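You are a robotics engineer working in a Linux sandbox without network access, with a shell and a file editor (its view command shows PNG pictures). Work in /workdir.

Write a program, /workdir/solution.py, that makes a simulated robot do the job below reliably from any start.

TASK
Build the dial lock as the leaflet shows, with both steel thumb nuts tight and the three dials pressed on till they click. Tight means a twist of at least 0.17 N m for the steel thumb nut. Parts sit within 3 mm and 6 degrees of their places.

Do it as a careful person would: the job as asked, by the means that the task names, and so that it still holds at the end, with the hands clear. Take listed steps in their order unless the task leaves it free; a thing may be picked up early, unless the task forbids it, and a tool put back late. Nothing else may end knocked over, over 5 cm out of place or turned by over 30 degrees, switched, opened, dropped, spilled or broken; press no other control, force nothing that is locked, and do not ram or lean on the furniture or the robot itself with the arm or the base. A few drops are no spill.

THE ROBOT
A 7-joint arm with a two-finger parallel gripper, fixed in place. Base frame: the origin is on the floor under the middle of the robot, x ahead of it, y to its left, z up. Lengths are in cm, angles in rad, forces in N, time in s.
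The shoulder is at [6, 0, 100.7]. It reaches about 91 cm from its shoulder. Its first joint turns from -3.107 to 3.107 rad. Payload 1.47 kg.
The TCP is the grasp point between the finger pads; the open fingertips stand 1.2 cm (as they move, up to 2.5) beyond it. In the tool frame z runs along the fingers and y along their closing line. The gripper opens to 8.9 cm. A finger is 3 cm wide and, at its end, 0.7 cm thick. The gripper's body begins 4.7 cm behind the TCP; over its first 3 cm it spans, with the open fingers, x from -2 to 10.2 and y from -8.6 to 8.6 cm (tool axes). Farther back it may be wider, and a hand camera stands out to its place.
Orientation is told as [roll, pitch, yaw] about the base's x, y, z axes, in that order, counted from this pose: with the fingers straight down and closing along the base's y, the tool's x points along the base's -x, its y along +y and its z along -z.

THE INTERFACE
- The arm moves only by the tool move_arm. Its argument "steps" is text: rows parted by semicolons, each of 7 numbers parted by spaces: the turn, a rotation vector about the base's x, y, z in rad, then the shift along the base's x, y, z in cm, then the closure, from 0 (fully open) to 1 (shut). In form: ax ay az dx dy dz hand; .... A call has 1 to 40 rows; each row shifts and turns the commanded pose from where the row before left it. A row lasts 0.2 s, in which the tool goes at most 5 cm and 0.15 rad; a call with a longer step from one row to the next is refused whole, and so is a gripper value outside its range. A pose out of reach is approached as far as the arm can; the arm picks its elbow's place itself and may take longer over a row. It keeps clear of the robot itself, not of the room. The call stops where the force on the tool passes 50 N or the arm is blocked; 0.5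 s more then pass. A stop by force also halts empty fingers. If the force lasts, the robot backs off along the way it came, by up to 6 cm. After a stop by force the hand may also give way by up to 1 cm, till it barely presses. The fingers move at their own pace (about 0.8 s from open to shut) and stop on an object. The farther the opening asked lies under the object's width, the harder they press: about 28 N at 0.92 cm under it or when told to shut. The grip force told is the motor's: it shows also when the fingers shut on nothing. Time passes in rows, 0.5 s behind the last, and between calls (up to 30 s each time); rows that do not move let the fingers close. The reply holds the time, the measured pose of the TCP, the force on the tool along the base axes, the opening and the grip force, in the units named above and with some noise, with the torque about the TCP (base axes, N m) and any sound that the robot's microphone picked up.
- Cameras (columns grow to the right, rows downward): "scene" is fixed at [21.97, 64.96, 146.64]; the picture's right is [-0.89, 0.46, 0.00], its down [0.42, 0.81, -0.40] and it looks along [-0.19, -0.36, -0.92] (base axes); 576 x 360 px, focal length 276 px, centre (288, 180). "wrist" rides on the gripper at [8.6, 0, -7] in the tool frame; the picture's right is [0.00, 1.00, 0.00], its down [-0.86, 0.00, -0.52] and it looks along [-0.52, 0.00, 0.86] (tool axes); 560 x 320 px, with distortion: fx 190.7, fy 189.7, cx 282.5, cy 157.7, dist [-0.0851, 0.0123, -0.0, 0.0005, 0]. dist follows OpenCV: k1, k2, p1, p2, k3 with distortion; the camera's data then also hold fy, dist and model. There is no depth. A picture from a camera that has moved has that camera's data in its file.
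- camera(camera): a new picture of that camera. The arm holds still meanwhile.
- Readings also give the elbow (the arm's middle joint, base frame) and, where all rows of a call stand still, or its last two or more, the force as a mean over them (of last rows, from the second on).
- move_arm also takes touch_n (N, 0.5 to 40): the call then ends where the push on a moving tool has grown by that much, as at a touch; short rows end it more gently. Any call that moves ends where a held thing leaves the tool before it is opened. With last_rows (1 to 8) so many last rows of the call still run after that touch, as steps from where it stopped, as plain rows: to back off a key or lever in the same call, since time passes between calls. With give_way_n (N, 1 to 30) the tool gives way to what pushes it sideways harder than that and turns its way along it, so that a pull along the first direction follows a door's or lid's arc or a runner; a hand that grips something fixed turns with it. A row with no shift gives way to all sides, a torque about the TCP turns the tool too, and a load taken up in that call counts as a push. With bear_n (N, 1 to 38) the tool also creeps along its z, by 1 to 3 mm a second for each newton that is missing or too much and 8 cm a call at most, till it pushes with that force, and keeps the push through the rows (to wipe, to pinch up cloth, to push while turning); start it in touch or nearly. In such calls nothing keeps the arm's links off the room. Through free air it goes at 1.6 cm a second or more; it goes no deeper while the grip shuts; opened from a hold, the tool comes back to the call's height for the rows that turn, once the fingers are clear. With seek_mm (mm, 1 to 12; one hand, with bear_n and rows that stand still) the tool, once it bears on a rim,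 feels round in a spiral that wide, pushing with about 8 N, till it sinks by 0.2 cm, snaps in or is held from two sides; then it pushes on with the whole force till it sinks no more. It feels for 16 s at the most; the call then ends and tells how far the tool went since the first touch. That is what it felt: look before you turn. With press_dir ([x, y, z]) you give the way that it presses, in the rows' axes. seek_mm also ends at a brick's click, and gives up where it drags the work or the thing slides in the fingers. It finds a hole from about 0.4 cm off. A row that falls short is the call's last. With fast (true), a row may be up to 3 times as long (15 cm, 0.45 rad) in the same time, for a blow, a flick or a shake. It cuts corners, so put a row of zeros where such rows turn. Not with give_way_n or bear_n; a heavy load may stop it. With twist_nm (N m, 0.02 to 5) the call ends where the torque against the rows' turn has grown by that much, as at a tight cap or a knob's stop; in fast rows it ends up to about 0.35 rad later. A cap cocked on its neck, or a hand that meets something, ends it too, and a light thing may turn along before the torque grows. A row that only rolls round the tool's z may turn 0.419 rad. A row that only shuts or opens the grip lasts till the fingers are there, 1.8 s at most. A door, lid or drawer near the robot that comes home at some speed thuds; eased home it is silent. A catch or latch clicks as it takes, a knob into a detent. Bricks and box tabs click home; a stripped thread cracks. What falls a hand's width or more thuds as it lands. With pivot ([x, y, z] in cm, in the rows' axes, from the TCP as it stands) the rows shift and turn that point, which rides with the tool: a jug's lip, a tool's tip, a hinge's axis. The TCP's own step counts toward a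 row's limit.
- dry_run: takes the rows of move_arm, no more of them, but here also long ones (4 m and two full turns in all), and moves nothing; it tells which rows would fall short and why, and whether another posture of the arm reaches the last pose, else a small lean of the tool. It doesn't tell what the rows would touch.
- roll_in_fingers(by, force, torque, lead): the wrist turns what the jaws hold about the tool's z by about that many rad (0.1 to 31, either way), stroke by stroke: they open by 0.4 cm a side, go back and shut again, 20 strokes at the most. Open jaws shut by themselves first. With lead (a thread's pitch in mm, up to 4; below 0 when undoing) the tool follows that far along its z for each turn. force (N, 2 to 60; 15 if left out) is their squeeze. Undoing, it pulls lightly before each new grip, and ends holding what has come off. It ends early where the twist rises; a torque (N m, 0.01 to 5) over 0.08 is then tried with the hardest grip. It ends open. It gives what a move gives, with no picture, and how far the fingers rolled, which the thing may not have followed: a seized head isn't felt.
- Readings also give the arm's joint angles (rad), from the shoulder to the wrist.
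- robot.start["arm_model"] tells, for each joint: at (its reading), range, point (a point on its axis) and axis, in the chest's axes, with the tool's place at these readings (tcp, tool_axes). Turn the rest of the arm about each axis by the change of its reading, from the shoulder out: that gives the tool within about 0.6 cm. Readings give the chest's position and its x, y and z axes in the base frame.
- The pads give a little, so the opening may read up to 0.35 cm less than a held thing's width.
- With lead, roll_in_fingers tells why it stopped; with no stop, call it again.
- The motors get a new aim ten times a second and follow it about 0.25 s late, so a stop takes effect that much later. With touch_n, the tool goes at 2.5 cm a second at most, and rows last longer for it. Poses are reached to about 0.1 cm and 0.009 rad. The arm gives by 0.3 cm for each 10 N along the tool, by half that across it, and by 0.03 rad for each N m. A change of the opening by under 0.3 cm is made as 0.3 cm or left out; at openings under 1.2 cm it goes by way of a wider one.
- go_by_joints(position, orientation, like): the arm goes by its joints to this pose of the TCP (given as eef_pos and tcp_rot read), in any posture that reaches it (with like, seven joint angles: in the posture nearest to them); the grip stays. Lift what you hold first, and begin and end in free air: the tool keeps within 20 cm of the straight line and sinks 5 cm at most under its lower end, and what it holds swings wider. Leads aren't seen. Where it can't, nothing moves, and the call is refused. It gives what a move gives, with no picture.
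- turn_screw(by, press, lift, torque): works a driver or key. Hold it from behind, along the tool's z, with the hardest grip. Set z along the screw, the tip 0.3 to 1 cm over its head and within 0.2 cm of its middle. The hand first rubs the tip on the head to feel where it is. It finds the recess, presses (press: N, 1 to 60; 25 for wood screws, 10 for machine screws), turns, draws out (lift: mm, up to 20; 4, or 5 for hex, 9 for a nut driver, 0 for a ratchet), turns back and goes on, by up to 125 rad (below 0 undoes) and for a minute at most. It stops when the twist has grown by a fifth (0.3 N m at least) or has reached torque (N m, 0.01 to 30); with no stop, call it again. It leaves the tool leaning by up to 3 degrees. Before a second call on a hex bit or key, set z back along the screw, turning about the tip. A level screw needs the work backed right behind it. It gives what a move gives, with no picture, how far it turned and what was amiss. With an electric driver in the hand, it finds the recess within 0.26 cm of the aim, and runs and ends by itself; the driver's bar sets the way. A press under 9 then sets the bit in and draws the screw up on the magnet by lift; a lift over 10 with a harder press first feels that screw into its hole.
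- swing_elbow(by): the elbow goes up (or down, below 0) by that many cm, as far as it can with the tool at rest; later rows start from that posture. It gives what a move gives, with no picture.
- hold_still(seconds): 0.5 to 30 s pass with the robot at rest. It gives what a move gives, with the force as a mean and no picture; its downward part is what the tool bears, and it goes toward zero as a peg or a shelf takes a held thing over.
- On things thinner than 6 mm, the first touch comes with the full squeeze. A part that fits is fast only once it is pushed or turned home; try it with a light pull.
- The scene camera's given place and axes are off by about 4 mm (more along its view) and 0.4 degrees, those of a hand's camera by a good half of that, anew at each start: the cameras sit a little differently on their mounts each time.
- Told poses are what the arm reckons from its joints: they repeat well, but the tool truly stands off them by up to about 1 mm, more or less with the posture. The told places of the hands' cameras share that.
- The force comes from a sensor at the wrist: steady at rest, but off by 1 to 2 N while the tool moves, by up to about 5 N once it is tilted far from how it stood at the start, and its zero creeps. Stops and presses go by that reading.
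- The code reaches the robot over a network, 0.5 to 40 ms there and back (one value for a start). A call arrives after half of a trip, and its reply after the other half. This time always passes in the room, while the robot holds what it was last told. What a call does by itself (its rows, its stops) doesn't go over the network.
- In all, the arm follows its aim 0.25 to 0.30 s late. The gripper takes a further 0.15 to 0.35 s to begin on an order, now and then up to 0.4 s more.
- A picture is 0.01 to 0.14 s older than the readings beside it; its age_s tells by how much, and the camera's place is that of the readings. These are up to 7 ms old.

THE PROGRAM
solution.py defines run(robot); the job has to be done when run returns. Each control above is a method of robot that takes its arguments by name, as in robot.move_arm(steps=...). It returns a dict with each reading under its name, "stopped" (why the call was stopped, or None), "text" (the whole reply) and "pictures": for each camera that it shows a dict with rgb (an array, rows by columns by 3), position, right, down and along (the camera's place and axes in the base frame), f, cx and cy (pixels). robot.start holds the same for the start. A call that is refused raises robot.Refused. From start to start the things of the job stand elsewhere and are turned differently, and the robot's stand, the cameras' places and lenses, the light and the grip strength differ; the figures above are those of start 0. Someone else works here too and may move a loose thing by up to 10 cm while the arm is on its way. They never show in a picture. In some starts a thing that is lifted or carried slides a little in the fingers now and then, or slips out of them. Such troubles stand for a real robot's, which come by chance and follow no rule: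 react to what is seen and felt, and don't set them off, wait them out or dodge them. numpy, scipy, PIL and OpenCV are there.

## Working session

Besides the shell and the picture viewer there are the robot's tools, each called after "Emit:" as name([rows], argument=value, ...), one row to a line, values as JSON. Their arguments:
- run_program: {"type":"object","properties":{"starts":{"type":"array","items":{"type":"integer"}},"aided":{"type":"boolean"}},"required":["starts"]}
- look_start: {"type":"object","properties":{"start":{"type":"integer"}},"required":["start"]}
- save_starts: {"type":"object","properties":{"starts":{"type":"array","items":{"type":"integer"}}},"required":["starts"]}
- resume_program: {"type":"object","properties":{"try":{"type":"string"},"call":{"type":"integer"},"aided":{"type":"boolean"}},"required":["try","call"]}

Start 0 reads:
time: 0.0
eef_pos: [-3.83, 47.13, 108.63]
tcp_rot: [0.0, 0.002, -0.002]
force: [0.0, 0.0, 0.0]
torque: [0.0, 0.0, 0.0]
width: 8.88
grip_force: 0.0
joint angles: [1.761, 0.01, 0.016, 1.686, 0.002, 1.443, -1.365]
elbow: [4.9, 5.41, 129.91]
chest position: [0.01, -0.01, 100.7]
chest axes: [[1.0, 0.0, 0.0], [0.0, 1.0, 0.0], [0.0, 0.0, 1.0]]
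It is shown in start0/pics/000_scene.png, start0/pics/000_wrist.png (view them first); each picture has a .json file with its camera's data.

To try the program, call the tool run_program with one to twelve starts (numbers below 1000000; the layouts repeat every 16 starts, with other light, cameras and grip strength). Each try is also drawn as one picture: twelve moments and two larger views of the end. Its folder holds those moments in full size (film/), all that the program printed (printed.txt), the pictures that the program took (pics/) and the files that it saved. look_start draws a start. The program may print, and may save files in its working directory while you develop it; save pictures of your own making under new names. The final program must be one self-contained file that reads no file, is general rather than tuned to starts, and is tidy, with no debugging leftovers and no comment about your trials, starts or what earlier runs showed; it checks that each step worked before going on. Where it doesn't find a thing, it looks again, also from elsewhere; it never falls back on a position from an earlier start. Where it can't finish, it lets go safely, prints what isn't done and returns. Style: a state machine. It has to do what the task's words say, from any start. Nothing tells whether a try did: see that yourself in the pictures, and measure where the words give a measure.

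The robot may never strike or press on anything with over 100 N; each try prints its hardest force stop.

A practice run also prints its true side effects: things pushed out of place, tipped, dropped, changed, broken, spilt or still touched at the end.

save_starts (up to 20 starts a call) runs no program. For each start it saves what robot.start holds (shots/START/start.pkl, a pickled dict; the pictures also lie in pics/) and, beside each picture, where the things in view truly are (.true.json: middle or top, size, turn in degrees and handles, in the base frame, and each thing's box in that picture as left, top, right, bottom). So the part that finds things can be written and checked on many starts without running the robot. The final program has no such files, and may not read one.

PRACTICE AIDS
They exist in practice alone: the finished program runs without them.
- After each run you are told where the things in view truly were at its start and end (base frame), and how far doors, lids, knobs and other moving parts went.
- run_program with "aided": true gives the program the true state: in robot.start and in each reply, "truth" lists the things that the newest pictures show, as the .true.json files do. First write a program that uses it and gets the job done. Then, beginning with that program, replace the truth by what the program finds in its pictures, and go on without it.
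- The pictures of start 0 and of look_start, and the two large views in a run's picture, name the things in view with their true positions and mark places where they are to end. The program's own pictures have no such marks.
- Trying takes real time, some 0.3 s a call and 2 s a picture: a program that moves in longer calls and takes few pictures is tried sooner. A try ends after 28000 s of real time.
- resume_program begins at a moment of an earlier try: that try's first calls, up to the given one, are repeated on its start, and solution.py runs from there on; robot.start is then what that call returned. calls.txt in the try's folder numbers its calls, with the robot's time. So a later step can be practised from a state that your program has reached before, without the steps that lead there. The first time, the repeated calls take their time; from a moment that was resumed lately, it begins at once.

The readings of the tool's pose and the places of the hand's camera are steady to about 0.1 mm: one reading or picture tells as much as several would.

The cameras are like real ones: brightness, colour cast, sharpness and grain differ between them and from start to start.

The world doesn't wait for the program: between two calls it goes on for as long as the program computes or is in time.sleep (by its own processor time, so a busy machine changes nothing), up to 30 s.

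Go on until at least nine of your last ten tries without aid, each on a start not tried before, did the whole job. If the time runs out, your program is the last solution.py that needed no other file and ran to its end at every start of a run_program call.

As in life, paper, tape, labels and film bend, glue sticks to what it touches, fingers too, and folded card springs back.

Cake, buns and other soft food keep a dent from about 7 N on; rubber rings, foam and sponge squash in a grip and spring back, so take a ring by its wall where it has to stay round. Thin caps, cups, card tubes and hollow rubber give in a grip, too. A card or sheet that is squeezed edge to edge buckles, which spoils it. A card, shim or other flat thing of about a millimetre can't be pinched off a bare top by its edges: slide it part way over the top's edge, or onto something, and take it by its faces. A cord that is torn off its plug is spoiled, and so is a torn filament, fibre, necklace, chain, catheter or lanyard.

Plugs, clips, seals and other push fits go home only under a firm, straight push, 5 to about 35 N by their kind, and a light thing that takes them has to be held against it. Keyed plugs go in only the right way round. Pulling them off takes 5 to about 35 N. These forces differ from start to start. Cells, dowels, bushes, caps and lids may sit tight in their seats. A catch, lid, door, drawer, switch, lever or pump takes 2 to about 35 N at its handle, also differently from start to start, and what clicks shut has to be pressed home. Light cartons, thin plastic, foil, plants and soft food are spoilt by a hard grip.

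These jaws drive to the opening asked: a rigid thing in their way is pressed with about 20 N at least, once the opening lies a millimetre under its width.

```bash
cd /workdir; ls -laR . | head -50; cat start0/pics/*.json; nproc; free -g; python3 -c "import cv2, scipy, numpy; print(cv2.__version__, scipy.__version__, numpy.__version__)"; pip list 2>/dev/null
```

```text
.:
total 16
drwxr-xr-x  4 agent agent 4096 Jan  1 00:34 .
drwxr-xr-x 22 root  root  4096 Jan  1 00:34 ..
drwxr-xr-x  2 agent agent 4096 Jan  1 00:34 pics
drwxr-xr-x  3 agent agent 4096 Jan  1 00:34 start0

./pics:
total 8
drwxr-xr-x 2 agent agent 4096 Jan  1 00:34 .
drwxr-xr-x 4 agent agent 4096 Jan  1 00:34 ..

./start0:
total 12
drwxr-xr-x 3 agent agent 4096 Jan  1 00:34 .
drwxr-xr-x 4 agent agent 4096 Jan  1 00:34 ..
drwxr-xr-x 2 agent agent 4096 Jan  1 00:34 pics

./start0/pics:
total 656
drwxr-xr-x 2 agent agent   4096 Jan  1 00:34 .
drwxr-xr-x 3 agent agent   4096 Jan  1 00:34 ..
-rw-r--r-- 1 agent agent    196 Jan  1  1970 000_scene.json
-rw-r--r-- 1 agent agent 360088 Jan  1  1970 000_scene.png
-rw-r--r-- 1 agent agent    270 Jan  1  1970 000_wrist.json
-rw-r--r-- 1 agent agent 291500 Jan  1  1970 000_wrist.png
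{"position": [21.97, 64.96, 146.64], "right": [-0.8878, 0.4602, 0.0], "down": [0.4211, 0.8125, -0.4032], "along": [-0.1855, -0.3579, -0.9151], "f": 275.5, "cx": 288.0, "cy": 180.0, "age_s": 0.055}{"position": [-12.37, 47.11, 115.74], "right": [0.0024, 1.0, 0.0016], "down": [0.8568, -0.0029, 0.5156], "along": [0.5156, 0.0001, -0.8568], "f": 190.7, "cx": 282.5, "cy": 157.7, "fy": 189.7, "dist": [-0.0851, 0.0123, -0.0, 0.0005, 0], "model": "radial", "age_s": 0.037}2
               total        used        free      shared  buff/cache   available
Mem:               3           0           3           0           0           3
Swap:              0           0           0
4.12.0 1.16.1 2.3.5
```

View /workdir/start0/pics/000_scene.png

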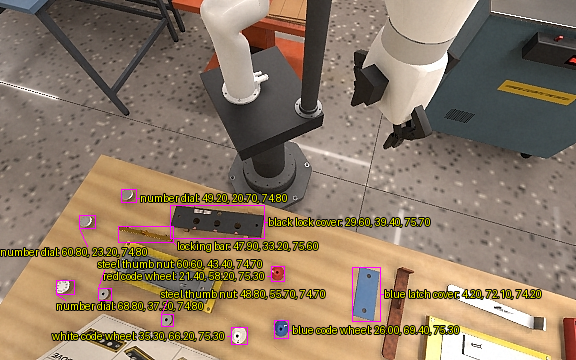

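View /workdir/start0/pics/000_wrist.png

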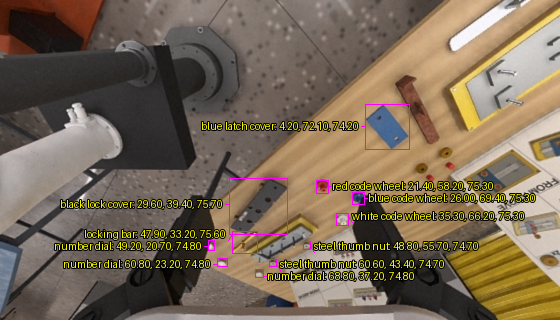

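Emit:
save_starts(starts=[0,1,2,3,4,5,6,7,8,9,10,11,12,13,14,15])

```text
shots/0: start.pkl, pics/000_scene.true.json, pics/000_wrist.true.json
shots/1: start.pkl, pics/000_scene.true.json, pics/000_wrist.true.json
shots/2: start.pkl, pics/000_scene.true.json, pics/000_wrist.true.json
shots/3: start.pkl, pics/000_scene.true.json, pics/000_wrist.true.json
shots/4: start.pkl, pics/000_scene.true.json, pics/000_wrist.true.json
shots/5: start.pkl, pics/000_scene.true.json, pics/000_wrist.true.json
shots/6: start.pkl, pics/000_scene.true.json, pics/000_wrist.true.json
shots/7: start.pkl, pics/000_scene.true.json, pics/000_wrist.true.json
shots/8: start.pkl, pics/000_scene.true.json, pics/000_wrist.true.json
shots/9: start.pkl, pics/000_scene.true.json, pics/000_wrist.true.json
shots/10: start.pkl, pics/000_scene.true.json, pics/000_wrist.true.json
shots/11: start.pkl, pics/000_scene.true.json, pics/000_wrist.true.json
shots/12: start.pkl, pics/000_scene.true.json, pics/000_wrist.true.json
shots/13: start.pkl, pics/000_scene.true.json, pics/000_wrist.true.json
shots/14: start.pkl, pics/000_scene.true.json, pics/000_wrist.true.json
shots/15: start.pkl, pics/000_scene.true.json, pics/000_wrist.true.json
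```

Emit:
look_start(start=1)

```text
time: 0.0
eef_pos: [25.09, 41.01, 106.92]
tcp_rot: [0.0, 0.0, 0.0]
force: [0.0, 0.0, 0.0]
torque: [0.0, 0.0, 0.0]
width: 8.89
grip_force: 0.1
joint angles: [1.124, -0.093, 0.01, 1.85, 0.0, 1.382, -2.009]
elbow: [7.02, 2.3, 130.4]
chest position: [-0.01, -0.0, 100.69]
chest axes: [[1.0, 0.0004, 0.0], [-0.0004, 1.0, 0.0], [0.0, 0.0, 1.0]]
pictures: runs/002_start1/pics/000_scene.png, runs/002_start1/pics/000_wrist.png
```

```bash
cd /workdir; cat shots/0/pics/000_scene.true.json; echo; cat shots/0/pics/000_wrist.true.json; echo; python3 -c "
import pickle
d=pickle.load(open('shots/0/start.pkl','rb'))
for k,v in d.items():
    if k=='pictures':
        for c,p in v.items():
            print(c,{a:(b if a!='rgb' else b.shape) for a,b in p.items()})
    else: print(k,repr(v))
"; ls shots/0/pics
```

```text
{"time_s": 0.0, "things": [{"name": "red code wheel", "centre": [21.4, 58.2, 75.3], "size": [3.4, 3.2, 2.6], "yaw": 46.0, "tilt": 0, "foot_top_z": [74.0, 76.6], "box": [271, 266, 284, 281]}, {"name": "white code wheel", "centre": [35.3, 66.2, 75.3], "size": [3.4, 3.2, 2.6], "yaw": 151.0, "tilt": 0, "foot_top_z": [74.0, 76.6], "box": [231, 327, 247, 344]}, {"name": "blue code wheel", "centre": [26.0, 69.4, 75.3], "size": [3.4, 3.2, 2.6], "yaw": -88.0, "tilt": 0, "foot_top_z": [74.0, 76.6], "box": [274, 320, 288, 338]}, {"name": "locking bar", "centre": [47.9, 33.2, 75.6], "size": [15.0, 1.4, 3.2], "yaw": 141.0, "tilt": 0, "foot_top_z": [74.0, 77.2], "box": [118, 226, 173, 242]}, {"name": "black lock cover", "centre": [29.6, 39.4, 75.7], "size": [24.0, 5.8, 0.6], "yaw": -34.0, "tilt": 0, "foot_top_z": [75.4, 76.0], "box": [170, 205, 264, 238]}, {"name": "number dial", "centre": [49.2, 20.7, 74.8], "size": [3.2, 3.2, 1.7], "yaw": 32.0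, "tilt": 0, "foot_top_z": [74.0, 75.7], "box": [121, 189, 136, 202]}, {"name": "number dial", "centre": [68.8, 37.2, 74.8], "size": [3.2, 3.2, 1.7], "yaw": 52.0, "tilt": 0, "foot_top_z": [74.0, 75.7], "box": [56, 280, 74, 294]}, {"name": "number dial", "centre": [60.8, 23.2, 74.8], "size": [3.2, 3.2, 1.7], "yaw": 39.0, "tilt": 0, "foot_top_z": [74.0, 75.7], "box": [79, 215, 95, 228]}, {"name": "steel thumb nut", "centre": [48.8, 55.7, 74.7], "size": [2.5, 2.4, 1.4], "yaw": 70.0, "tilt": 0, "foot_top_z": [74.0, 75.4], "box": [161, 314, 173, 326]}, {"name": "steel thumb nut", "centre": [60.6, 43.4, 74.7], "size": [2.5, 2.4, 1.4], "yaw": 157.0, "tilt": 0, "foot_top_z": [74.0, 75.4], "box": [98, 288, 111, 300]}, {"name": "blue latch cover", "centre": [4.2, 72.1, 74.2], "size": [5.0, 11.4, 0.5], "yaw": -42.0, "tilt": 0, "foot_top_z": [74.0, 74.5], "box": [352, 267, 380, 321]}]}
{"time_s": 0.0, "things": [{"name": "red code wheel", "centre": [21.4, 58.2, 75.3], "size": [3.4, 3.2, 2.6], "yaw": 46.0, "tilt": 0, "foot_top_z": [74.0, 76.6], "box": [316, 180, 328, 193]}, {"name": "white code wheel", "centre": [35.3, 66.2, 75.3], "size": [3.4, 3.2, 2.6], "yaw": 151.0, "tilt": 0, "foot_top_z": [74.0, 76.6], "box": [336, 213, 348, 225]}, {"name": "blue code wheel", "centre": [26.0, 69.4, 75.3], "size": [3.4, 3.2, 2.6], "yaw": -88.0, "tilt": 0, "foot_top_z": [74.0, 76.6], "box": [352, 192, 364, 204]}, {"name": "locking bar", "centre": [47.9, 33.2, 75.6], "size": [15.0, 1.4, 3.2], "yaw": 141.0, "tilt": 0, "foot_top_z": [74.0, 77.2], "box": [232, 231, 257, 253]}, {"name": "black lock cover", "centre": [29.6, 39.4, 75.7], "size": [24.0, 5.8, 0.6], "yaw": -34.0, "tilt": 0, "foot_top_z": [75.4, 76.0], "box": [229, 178, 287, 234]}, {"name": "number dial", "centre": [49.2, 20.7, 74.8], "size":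 [3.2, 3.2, 1.7], "yaw": 32.0, "tilt": 0, "foot_top_z": [74.0, 75.7], "box": [208, 240, 214, 250]}, {"name": "number dial", "centre": [68.8, 37.2, 74.8], "size": [3.2, 3.2, 1.7], "yaw": 52.0, "tilt": 0, "foot_top_z": [74.0, 75.7], "box": [255, 269, 263, 277]}, {"name": "number dial", "centre": [60.8, 23.2, 74.8], "size": [3.2, 3.2, 1.7], "yaw": 39.0, "tilt": 0, "foot_top_z": [74.0, 75.7], "box": [217, 258, 227, 266]}, {"name": "steel thumb nut", "centre": [48.8, 55.7, 74.7], "size": [2.5, 2.4, 1.4], "yaw": 70.0, "tilt": 0, "foot_top_z": [74.0, 75.4], "box": [303, 241, 310, 249]}, {"name": "steel thumb nut", "centre": [60.6, 43.4, 74.7], "size": [2.5, 2.4, 1.4], "yaw": 157.0, "tilt": 0, "foot_top_z": [74.0, 75.4], "box": [269, 259, 276, 266]}, {"name": "blue latch cover", "centre": [4.2, 72.1, 74.2], "size": [5.0, 11.4, 0.5], "yaw": -42.0, "tilt": 0, "foot_top_z": [74.0, 74.5], "box": [365, 104, 409, 149]}]}
stopped None
text 'time: 0.0\neef_pos: [-3.83, 47.13, 108.63]\ntcp_rot: [0.0, 0.002, -0.002]\nforce: [0.0, 0.0, 0.0]\ntorque: [0.0, 0.0, 0.0]\nwidth: 8.88\ngrip_force: 0.0\njoint angles: [1.761, 0.01, 0.016, 1.686, 0.002, 1.443, -1.365]\nelbow: [4.9, 5.41, 129.91]\nchest position: [0.01, -0.01, 100.7]\nchest axes: [[1.0, 0.0, 0.0], [0.0, 1.0, 0.0], [0.0, 0.0, 1.0]]'
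time 0.0
eef_pos [-3.83, 47.13, 108.63]
tcp_rot [0.0, 0.002, -0.002]
force [0.0, 0.0, 0.0]
torque [0.0, 0.0, 0.0]
width 8.88
grip_force 0.0
joint angles [1.761, 0.01, 0.016, 1.686, 0.002, 1.443, -1.365]
elbow [4.9, 5.41, 129.91]
chest position [0.01, -0.01, 100.7]
chest axes [[1.0, 0.0, 0.0], [0.0, 1.0, 0.0], [0.0, 0.0, 1.0]]
scene {'position': array([ 21.97,  64.96, 146.64]), 'right': array([-0.8878,  0.4602,  0.    ]), 'down': array([ 0.4211,  0.8125, -0.4032]), 'along': array([-0.1855, -0.3579, -0.9151]), 'f': 275.5, 'cx': 288.0, 'cy': 180.0, 'age_s': 0.055, 'rgb': (360, 576, 3)}
wrist {'position': array([-12.37,  47.11, 115.74]), 'right': array([0.0024, 1.    , 0.0016]), 'down': array([ 0.8568, -0.0029,  0.5156]), 'along': array([ 5.156e-01,  1.000e-04, -8.568e-01]), 'f': 190.7, 'cx': 282.5, 'cy': 157.7, 'fy': 189.7, 'dist': array([-0.0851,  0.0123, -0.    ,  0.0005,  0.    ]), 'model': 'radial', 'age_s': 0.037, 'rgb': (320, 560, 3)}
arm_model {'at': [1.76034, 0.01082, 0.01536, 1.68669, 0.0014, 1.44304, -1.36415], 'range': [[-3.05433, 3.05433], [-2.02458, 2.05949], [-3.05433, 3.05433], [-0.05236, 3.15905], [-3.05433, 3.05433], [-1.65806, 3.10669], [-3.05433, 3.05433]], 'point': [[6.0, 0.0, 0.0], [6.0, 0.0, 0.0], [5.94, 0.31, 29.3], [4.87, 5.45, 29.24], [-2.23, 39.67, 32.6], [-2.23, 39.67, 32.6], [-3.8, 47.12, 22.91]], 'axis': [[0.0, 0.0, 1.0], [-0.9821, -0.1884, 0.0], [-0.002, 0.0106, 0.9999], [-0.9791, -0.2034, 0.0002], [-0.2017, 0.9713, -0.1263], [-0.9791, -0.2032, 0.0016], [-0.0018, 0.0007, -1.0]], 'slides': [False, False, False, False, False, False, False], 'tcp': [-3.82, 47.13, 7.93], 'tool_axes': [[-1.0, 0.002, 0.0018], [0.002, 1.0, 0.0007], [-0.0018, 0.0007, -1.0]]}
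000_scene.json
000_scene.png
000_scene.true.json
000_wrist.json
000_wrist.png
000_wrist.true.json
```

View /workdir/runs/002_start1/pics/000_scene.png

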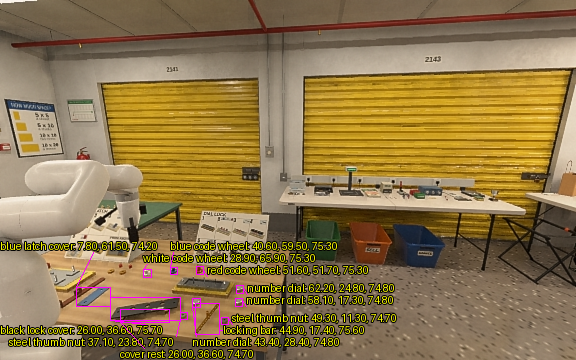

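View /workdir/runs/002_start1/pics/000_wrist.png

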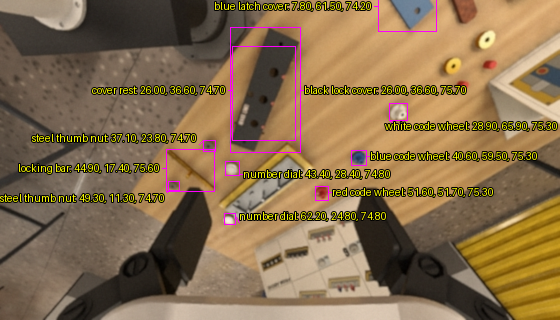

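```bash
cd /workdir; mkdir -p tools view; cat > tools/mont.py <<'E'
import pickle, numpy as np, cv2, json
S=[pickle.load(open(f'shots/{i}/start.pkl','rb')) for i in range(16)]
for cam in ['scene','wrist']:
    for h in range(2):
        ims=[cv2.resize(s['pictures'][cam]['rgb'],(576,360)) for s in S[h*8:h*8+8]]
        ims.append(ims[0]*0)
        m=np.vstack([np.hstack(ims[i*3:i*3+3]) for i in range(3)])
        cv2.imwrite(f'view/m_{cam}{h}.png',m[:,:,::-1])
for i,s in enumerate(S):
    p=s['pictures']
    print(i,s['eef_pos'],s['tcp_rot'],s['chest position'],s['joint angles'],p['scene']['position'],p['scene']['f'],p['scene']['rgb'].shape,p['wrist']['f'],p['wrist']['dist'],p['wrist']['rgb'].shape)
    T={}
    for c in ['scene','wrist']:
        for t in json.load(open(f'shots/{i}/pics/000_{c}.true.json'))['things']:
            T[(t['name'],tuple(t['centre']))]=t
    for k,t in sorted(T.items()): print('    ',{a:b for a,b in t.items() if a!='box'})
E
python3 tools/mont.py > view/all.txt; grep -v '^  ' view/all.txt; head -60 view/all.txt
```

```text
0 [-3.83, 47.13, 108.63] [0.0, 0.002, -0.002] [0.01, -0.01, 100.7] [1.761, 0.01, 0.016, 1.686, 0.002, 1.443, -1.365] [ 21.97  64.96 146.64] 275.5 (360, 576, 3) 190.7 [-0.0851  0.0123 -0.      0.0005  0.    ] (320, 560, 3)
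1 [25.09, 41.01, 106.92] [0.0, 0.0, 0.0] [-0.01, -0.0, 100.69] [1.124, -0.093, 0.01, 1.85, 0.0, 1.382, -2.009] [ 22.07 -64.9  146.73] 226.3 (360, 576, 3) 190.7 [-0.0851  0.0123 -0.      0.0005  0.    ] (320, 560, 3)
2 [-1.07, 42.48, 106.77] [0.0, 0.0, 0.0] [-0.01, -0.01, 100.69] [1.707, -0.166, 0.026, 1.93, 0.005, 1.375, -1.41] [ 39.95  64.95 130.64] 193.0 (360, 576, 3) 190.7 [-0.0851  0.0123 -0.      0.0005  0.    ] (320, 560, 3)
3 [32.73, 15.27, 102.42] [0.0, 0.0, -0.002] [0.01, 0.01, 100.7] [0.916, -0.623, -0.307, 2.403, -0.183, 1.342, -2.435] [  5.09 -64.95 130.68] 277.1 (360, 576, 3) 190.7 [-0.0851  0.0123 -0.      0.0005  0.    ] (320, 560, 3)
4 [44.89, 7.33, 103.33] [0.0, 0.0, 0.002] [0.01, -0.0, 100.7] [1.525, -0.688, -1.018, 2.103, -0.574, 1.466, -2.445] [ 22.02  64.93 146.65] 294.0 (360, 576, 3) 190.7 [-0.0851  0.0123 -0.      0.0005  0.    ] (320, 560, 3)
5 [38.1, 23.61, 109.09] [0.0, 0.0, 0.002] [-0.01, -0.0, 100.69] [0.81, -0.272, -0.15, 1.963, -0.04, 1.447, -2.471] [ 22.01  64.97 146.63] 193.0 (360, 576, 3) 190.7 [-0.0851  0.0123 -0.      0.0005  0.    ] (320, 560, 3)
6 [0.26, 42.12, 100.89] [0.0, 0.0, 0.002] [-0.01, 0.0, 100.7] [1.7, -0.175, 0.005, 2.107, 0.002, 1.208, -1.438] [  5.01  49.98 146.63] 226.5 (360, 576, 3) 190.7 [-0.0851  0.0123 -0.      0.0005  0.    ] (320, 560, 3)
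7 [3.85, 37.62, 105.16] [-0.002, 0.002, -0.003] [-0.01, -0.01, 100.69] [1.595, -0.346, 0.026, 2.145, 0.01, 1.344, -1.52] [ 39.95  64.98 146.64] 248.2 (360, 576, 3) 190.7 [-0.0851  0.0123 -0.      0.0005  0.    ] (320, 560, 3)
8 [40.89, 21.66, 106.31] [0.0, 0.0, 0.0] [0.01, 0.01, 100.69] [0.944, -0.248, -0.34, 2.009, -0.084, 1.368, -2.512] [ 22.02  64.93 130.65] 193.0 (360, 576, 3) 190.7 [-0.0851  0.0123 -0.      0.0005  0.    ] (320, 560, 3)
9 [17.5, 44.64, 106.44] [0.0, 0.0, 0.0] [0.0, 0.01, 100.7] [1.295, -0.063, 0.023, 1.831, 0.002, 1.374, -1.824] [ 39.98  64.94 130.65] 260.0 (360, 576, 3) 190.7 [-0.0851  0.0123 -0.      0.0005  0.    ] (320, 560, 3)
10 [39.57, 35.86, 110.25] [0.0, 0.0, 0.0] [-0.01, 0.01, 100.7] [0.796, 0.052, 0.023, 1.59, -0.002, 1.499, -2.321] [  5.08 -49.96 146.67] 232.7 (360, 576, 3) 190.7 [-0.0851  0.0123 -0.      0.0005  0.    ] (320, 560, 3)
11 [22.82, 28.86, 109.65] [0.0, 0.0, 0.002] [0.01, -0.01, 100.71] [1.042, -0.483, 0.002, 2.126, 0.002, 1.497, -2.1] [  5.09  64.99 130.68] 193.0 (360, 576, 3) 190.7 [-0.0851  0.0123 -0.      0.0005  0.    ] (320, 560, 3)
12 [46.28, -2.42, 102.5] [0.0, -0.002, -0.001] [-0.0, 0.01, 100.72] [-1.676, -0.995, 1.073, 2.063, 0.834, 1.665, 2.36] [ 22.01 -64.89 130.7 ] 257.5 (360, 576, 3) 190.7 [-0.0851  0.0123 -0.      0.0005  0.    ] (320, 560, 3)
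13 [38.2, 18.64, 109.12] [0.0, 0.0, 0.004] [-0.01, -0.0, 100.7] [1.065, -0.401, -0.428, 2.039, -0.164, 1.473, -2.461] [ 39.95 -64.91 146.7 ] 240.7 (360, 576, 3) 190.7 [-0.0851  0.0123 -0.      0.0005  0.    ] (320, 560, 3)
14 [48.01, -19.99, 107.26] [0.0, 0.0, 0.0] [0.01, -0.0, 100.69] [-0.464, -0.047, 0.019, 1.792, 0.002, 1.398, 2.697] [ 21.96 -64.93 146.66] 239.9 (360, 576, 3) 190.7 [-0.0851  0.0123 -0.      0.0005  0.    ] (320, 560, 3)
15 [39.03, 3.18, 107.24] [0.0, 0.002, 0.002] [0.0, -0.0, 100.7] [1.314, -0.852, -0.78, 2.164, -0.56, 1.648, -2.454] [ 22.01  64.91 130.66] 215.7 (360, 576, 3) 190.7 [-0.0851  0.0123 -0.      0.0005  0.    ] (320, 560, 3)
0 [-3.83, 47.13, 108.63] [0.0, 0.002, -0.002] [0.01, -0.01, 100.7] [1.761, 0.01, 0.016, 1.686, 0.002, 1.443, -1.365] [ 21.97  64.96 146.64] 275.5 (360, 576, 3) 190.7 [-0.0851  0.0123 -0.      0.0005  0.    ] (320, 560, 3)
     {'name': 'black lock cover', 'centre': [29.6, 39.4, 75.7], 'size': [24.0, 5.8, 0.6], 'yaw': -34.0, 'tilt': 0, 'foot_top_z': [75.4, 76.0]}
     {'name': 'blue code wheel', 'centre': [26.0, 69.4, 75.3], 'size': [3.4, 3.2, 2.6], 'yaw': -88.0, 'tilt': 0, 'foot_top_z': [74.0, 76.6]}
     {'name': 'blue latch cover', 'centre': [4.2, 72.1, 74.2], 'size': [5.0, 11.4, 0.5], 'yaw': -42.0, 'tilt': 0, 'foot_top_z': [74.0, 74.5]}
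     {'name': 'locking bar', 'centre': [47.9, 33.2, 75.6], 'size': [15.0, 1.4, 3.2], 'yaw': 141.0, 'tilt': 0, 'foot_top_z': [74.0, 77.2]}
     {'name': 'number dial', 'centre': [49.2, 20.7, 74.8], 'size': [3.2, 3.2, 1.7], 'yaw': 32.0, 'tilt': 0, 'foot_top_z': [74.0, 75.7]}
     {'name': 'number dial', 'centre': [60.8, 23.2, 74.8], 'size': [3.2, 3.2, 1.7], 'yaw': 39.0, 'tilt': 0, 'foot_top_z': [74.0, 75.7]}
     {'name': 'number dial', 'centre': [68.8, 37.2, 74.8], 'size': [3.2, 3.2, 1.7], 'yaw': 52.0, 'tilt': 0, 'foot_top_z': [74.0, 75.7]}
     {'name': 'red code wheel', 'centre': [21.4, 58.2, 75.3], 'size': [3.4, 3.2, 2.6], 'yaw': 46.0, 'tilt': 0, 'foot_top_z': [74.0, 76.6]}
     {'name': 'steel thumb nut', 'centre': [48.8, 55.7, 74.7], 'size': [2.5, 2.4, 1.4], 'yaw': 70.0, 'tilt': 0, 'foot_top_z': [74.0, 75.4]}
     {'name': 'steel thumb nut', 'centre': [60.6, 43.4, 74.7], 'size': [2.5, 2.4, 1.4], 'yaw': 157.0, 'tilt': 0, 'foot_top_z': [74.0, 75.4]}
     {'name': 'white code wheel', 'centre': [35.3, 66.2, 75.3], 'size': [3.4, 3.2, 2.6], 'yaw': 151.0, 'tilt': 0, 'foot_top_z': [74.0, 76.6]}
1 [25.09, 41.01, 106.92] [0.0, 0.0, 0.0] [-0.01, -0.0, 100.69] [1.124, -0.093, 0.01, 1.85, 0.0, 1.382, -2.009] [ 22.07 -64.9  146.73] 226.3 (360, 576, 3) 190.7 [-0.0851  0.0123 -0.      0.0005  0.    ] (320, 560, 3)
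     {'name': 'black lock cover', 'centre': [26.0, 36.6, 75.7], 'size': [24.0, 5.8, 0.6], 'yaw': -23.0, 'tilt': 0, 'foot_top_z': [75.4, 76.0]}
     {'name': 'blue code wheel', 'centre': [40.6, 59.5, 75.3], 'size': [3.4, 3.2, 2.6], 'yaw': 53.0, 'tilt': 0, 'foot_top_z': [74.0, 76.6]}
     {'name': 'blue latch cover', 'centre': [7.8, 61.5, 74.2], 'size': [5.0, 11.4, 0.5], 'yaw': -42.0, 'tilt': 0, 'foot_top_z': [74.0, 74.5]}
     {'name': 'cover rest', 'centre': [26.0, 36.6, 74.7], 'size': [17.2, 7.0, 1.4], 'yaw': -23.0, 'tilt': 0, 'foot_top_z': [74.0, 75.4]}
     {'name': 'locking bar', 'centre': [44.9, 17.4, 75.6], 'size': [15.0, 1.4, 3.2], 'yaw': -143.0, 'tilt': 0, 'foot_top_z': [74.0, 77.2]}
     {'name': 'number dial', 'centre': [43.4, 28.4, 74.8], 'size': [3.2, 3.2, 1.7], 'yaw': 138.0, 'tilt': 0, 'foot_top_z': [74.0, 75.7]}
     {'name': 'number dial', 'centre': [58.1, 17.3, 74.8], 'size': [3.2, 3.2, 1.7], 'yaw': -27.0, 'tilt': 0, 'foot_top_z': [74.0, 75.7]}
     {'name': 'number dial', 'centre': [62.2, 24.8, 74.8], 'size': [3.2, 3.2, 1.7], 'yaw': -85.0, 'tilt': 0, 'foot_top_z': [74.0, 75.7]}
     {'name': 'red code wheel', 'centre': [51.6, 51.7, 75.3], 'size': [3.4, 3.2, 2.6], 'yaw': 16.0, 'tilt': 0, 'foot_top_z': [74.0, 76.6]}
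     {'name': 'steel thumb nut', 'centre': [37.1, 23.8, 74.7], 'size': [2.5, 2.4, 1.4], 'yaw': 84.0, 'tilt': 0, 'foot_top_z': [74.0, 75.4]}
     {'name': 'steel thumb nut', 'centre': [49.3, 11.3, 74.7], 'size': [2.5, 2.4, 1.4], 'yaw': -65.0, 'tilt': 0, 'foot_top_z': [74.0, 75.4]}
     {'name': 'white code wheel', 'centre': [28.9, 65.9, 75.3], 'size': [3.4, 3.2, 2.6], 'yaw': -87.0, 'tilt': 0, 'foot_top_z': [74.0, 76.6]}
2 [-1.07, 42.48, 106.77] [0.0, 0.0, 0.0] [-0.01, -0.01, 100.69] [1.707, -0.166, 0.026, 1.93, 0.005, 1.375, -1.41] [ 39.95  64.95 130.64] 193.0 (360, 576, 3) 190.7 [-0.0851  0.0123 -0.      0.0005  0.    ] (320, 560, 3)
     {'name': 'black lock cover', 'centre': [22.2, 30.5, 75.7], 'size': [24.0, 5.8, 0.6], 'yaw': -40.0, 'tilt': 0, 'foot_top_z': [75.4, 76.0]}
     {'name': 'blue code wheel', 'centre': [39.2, 51.0, 75.3], 'size': [3.4, 3.2, 2.6], 'yaw': -151.0, 'tilt': 0, 'foot_top_z': [74.0, 76.6]}
     {'name': 'blue latch cover', 'centre': [0.7, 61.5, 74.2], 'size': [5.0, 11.4, 0.5], 'yaw': -42.0, 'tilt': 0, 'foot_top_z': [74.0, 74.5]}
     {'name': 'cover rest', 'centre': [22.2, 30.5, 74.7], 'size': [17.2, 7.0, 1.4], 'yaw': -40.0, 'tilt': 0, 'foot_top_z': [74.0, 75.4]}
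     {'name': 'locking bar', 'centre': [60.6, 9.9, 75.6], 'size': [15.0, 1.4, 3.2], 'yaw': -136.0, 'tilt': 0, 'foot_top_z': [74.0, 77.2]}
     {'name': 'number dial', 'centre': [37.9, 12.4, 74.8], 'size': [3.2, 3.2, 1.7], 'yaw': -123.0, 'tilt': 0, 'foot_top_z': [74.0, 75.7]}
     {'name': 'number dial', 'centre': [45.9, 14.0, 74.8], 'size': [3.2, 3.2, 1.7], 'yaw': -53.0, 'tilt': 0, 'foot_top_z': [74.0, 75.7]}
     {'name': 'number dial', 'centre': [60.5, 20.2, 74.8], 'size': [3.2, 3.2, 1.7], 'yaw': 172.0, 'tilt': 0, 'foot_top_z': [74.0, 75.7]}
     {'name': 'red code wheel', 'centre': [37.5, 66.1, 75.3], 'size': [3.4, 3.2, 2.6], 'yaw': -95.0, 'tilt': 0, 'foot_top_z': [74.0, 76.6]}
     {'name': 'rusty slide bolt', 'centre': [-3.2, 68.2, 75.8], 'size': [20.0, 2.8, 3.6], 'yaw': 43.0, 'tilt': 0, 'foot_top_z': [74.0, 77.6]}
     {'name': 'steel thumb nut', 'centre': [35.7, 33.7, 74.7], 'size': [2.5, 2.4, 1.4], 'yaw': 120.0, 'tilt': 0, 'foot_top_z': [74.0, 75.4]}
     {'name': 'steel thumb nut', 'centre': [48.9, 37.8, 74.7], 'size': [2.5, 2.4, 1.4], 'yaw': -129.0, 'tilt': 0, 'foot_top_z': [74.0, 75.4]}
     {'name': 'white code wheel', 'centre': [23.8, 48.3, 75.3], 'size': [3.4, 3.2, 2.6], 'yaw': 154.0, 'tilt': 0, 'foot_top_z': [74.0, 76.6]}
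3 [32.73, 15.27, 102.42] [0.0, 0.0, -0.002] [0.01, 0.01, 100.7] [0.916, -0.623, -0.307, 2.403, -0.183, 1.342, -2.435] [  5.09 -64.95 130.68] 277.1 (360, 576, 3) 190.7 [-0.0851  0.0123 -0.      0.0005  0.    ] (320, 560, 3)
     {'name': 'black lock cover', 'centre': [30.9, -1.7, 75.7], 'size': [24.0, 5.8, 0.6], 'yaw': -92.0, 'tilt': 0, 'foot_top_z': [75.4, 76.0]}
     {'name': 'blue code wheel', 'centre': [43.6, -12.9, 75.3], 'size': [3.4, 3.2, 2.6], 'yaw': 112.0, 'tilt': 0, 'foot_top_z': [74.0, 76.6]}
     {'name': 'blue latch cover', 'centre': [39.0, 38.0, 74.2], 'size': [5.0, 11.4, 0.5], 'yaw': -87.0, 'tilt': 0, 'foot_top_z': [74.0, 74.5]}
     {'name': 'brass thumb nut', 'centre': [56.0, 39.0, 74.7], 'size': [3.0, 2.9, 1.4], 'yaw': -90.0, 'tilt': 0, 'foot_top_z': [74.0, 75.4]}
     {'name': 'cover rest', 'centre': [30.9, -1.7, 74.7], 'size': [17.2, 7.0, 1.4], 'yaw': -92.0, 'tilt': 0, 'foot_top_z': [74.0, 75.4]}
     {'name': 'locking bar', 'centre': [39.3, -32.6, 75.6], 'size': [15.0, 1.4, 3.2], 'yaw': -71.0, 'tilt': 0, 'foot_top_z': [74.0, 77.2]}
     {'name': 'number dial', 'centre': [32.3, -39.9, 74.8], 'size': [3.2, 3.2, 1.7], 'yaw': -66.0, 'tilt': 0, 'foot_top_z': [74.0, 75.7]}
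     {'name': 'number dial', 'centre': [33.0, -19.5, 74.8], 'size': [3.2, 3.2, 1.7], 'yaw': -26.0, 'tilt': 0, 'foot_top_z': [74.0, 75.7]}
     {'name': 'number dial', 'centre': [49.2, -26.2, 74.8], 'size': [3.2, 3.2, 1.7], 'yaw': -71.0, 'tilt': 0, 'foot_top_z': [74.0, 75.7]}
     {'name': 'red code wheel', 'centre': [48.5, 12.7, 75.3], 'size': [3.4, 3.2, 2.6], 'yaw': -124.0, 'tilt': 0, 'foot_top_z': [74.0, 76.6]}
     {'name': 'rusty slide bolt', 'centre': [41.0, 45.5, 75.8], 'size': [20.0, 2.8, 3.6], 'yaw': -2.0, 'tilt': 0, 'foot_top_z': [74.0, 77.6]}
     {'name': 'steel thumb nut', 'centre': [32.5, -28.5, 74.7], 'size': [2.5, 2.4, 1.4], 'yaw': -19.0, 'tilt': 0, 'foot_top_z': [74.0, 75.4]}
     {'name': 'steel thumb nut', 'centre': [57.2, -17.7, 74.7], 'size': [2.5, 2.4, 1.4], 'yaw': 47.0, 'tilt': 0, 'foot_top_z': [74.0, 75.4]}
     {'name': 'white code wheel', 'centre': [57.7, -2.3, 75.3], 'size': [3.4, 3.2, 2.6], 'yaw': 62.0, 'tilt': 0, 'foot_top_z': [74.0, 76.6]}
4 [44.89, 7.33, 103.33] [0.0, 0.0, 0.002] [0.01, -0.0, 100.7] [1.525, -0.688, -1.018, 2.103, -0.574, 1.466, -2.445] [ 22.02  64.93 146.65] 294.0 (360, 576, 3) 190.7 [-0.0851  0.0123 -0.      0.0005  0.    ] (320, 560, 3)
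     {'name': 'black lock cover', 'centre': [30.1, 45.2, 75.7], 'size': [24.0, 5.8, 0.6], 'yaw': -44.0, 'tilt': 0, 'foot_top_z': [75.4, 76.0]}
     {'name': 'blue code wheel', 'centre': [46.5, 28.5, 75.3], 'size': [3.4, 3.2, 2.6], 'yaw': -46.0, 'tilt': 0, 'foot_top_z': [74.0, 76.6]}
     {'name': 'locking bar', 'centre': [50.2, 15.5, 75.6], 'size': [15.0, 1.4, 3.2], 'yaw': 131.0, 'tilt': 0, 'foot_top_z': [74.0, 77.2]}
     {'name': 'number dial', 'centre': [43.2, 34.6, 74.8], 'size': [3.2, 3.2, 1.7], 'yaw': -128.0, 'tilt': 0, 'foot_top_z': [74.0, 75.7]}
     {'name': 'number dial', 'centre': [65.1, 23.4, 74.8], 'size': [3.2, 3.2, 1.7], 'yaw': -18.0, 'tilt': 0, 'foot_top_z': [74.0, 75.7]}
```

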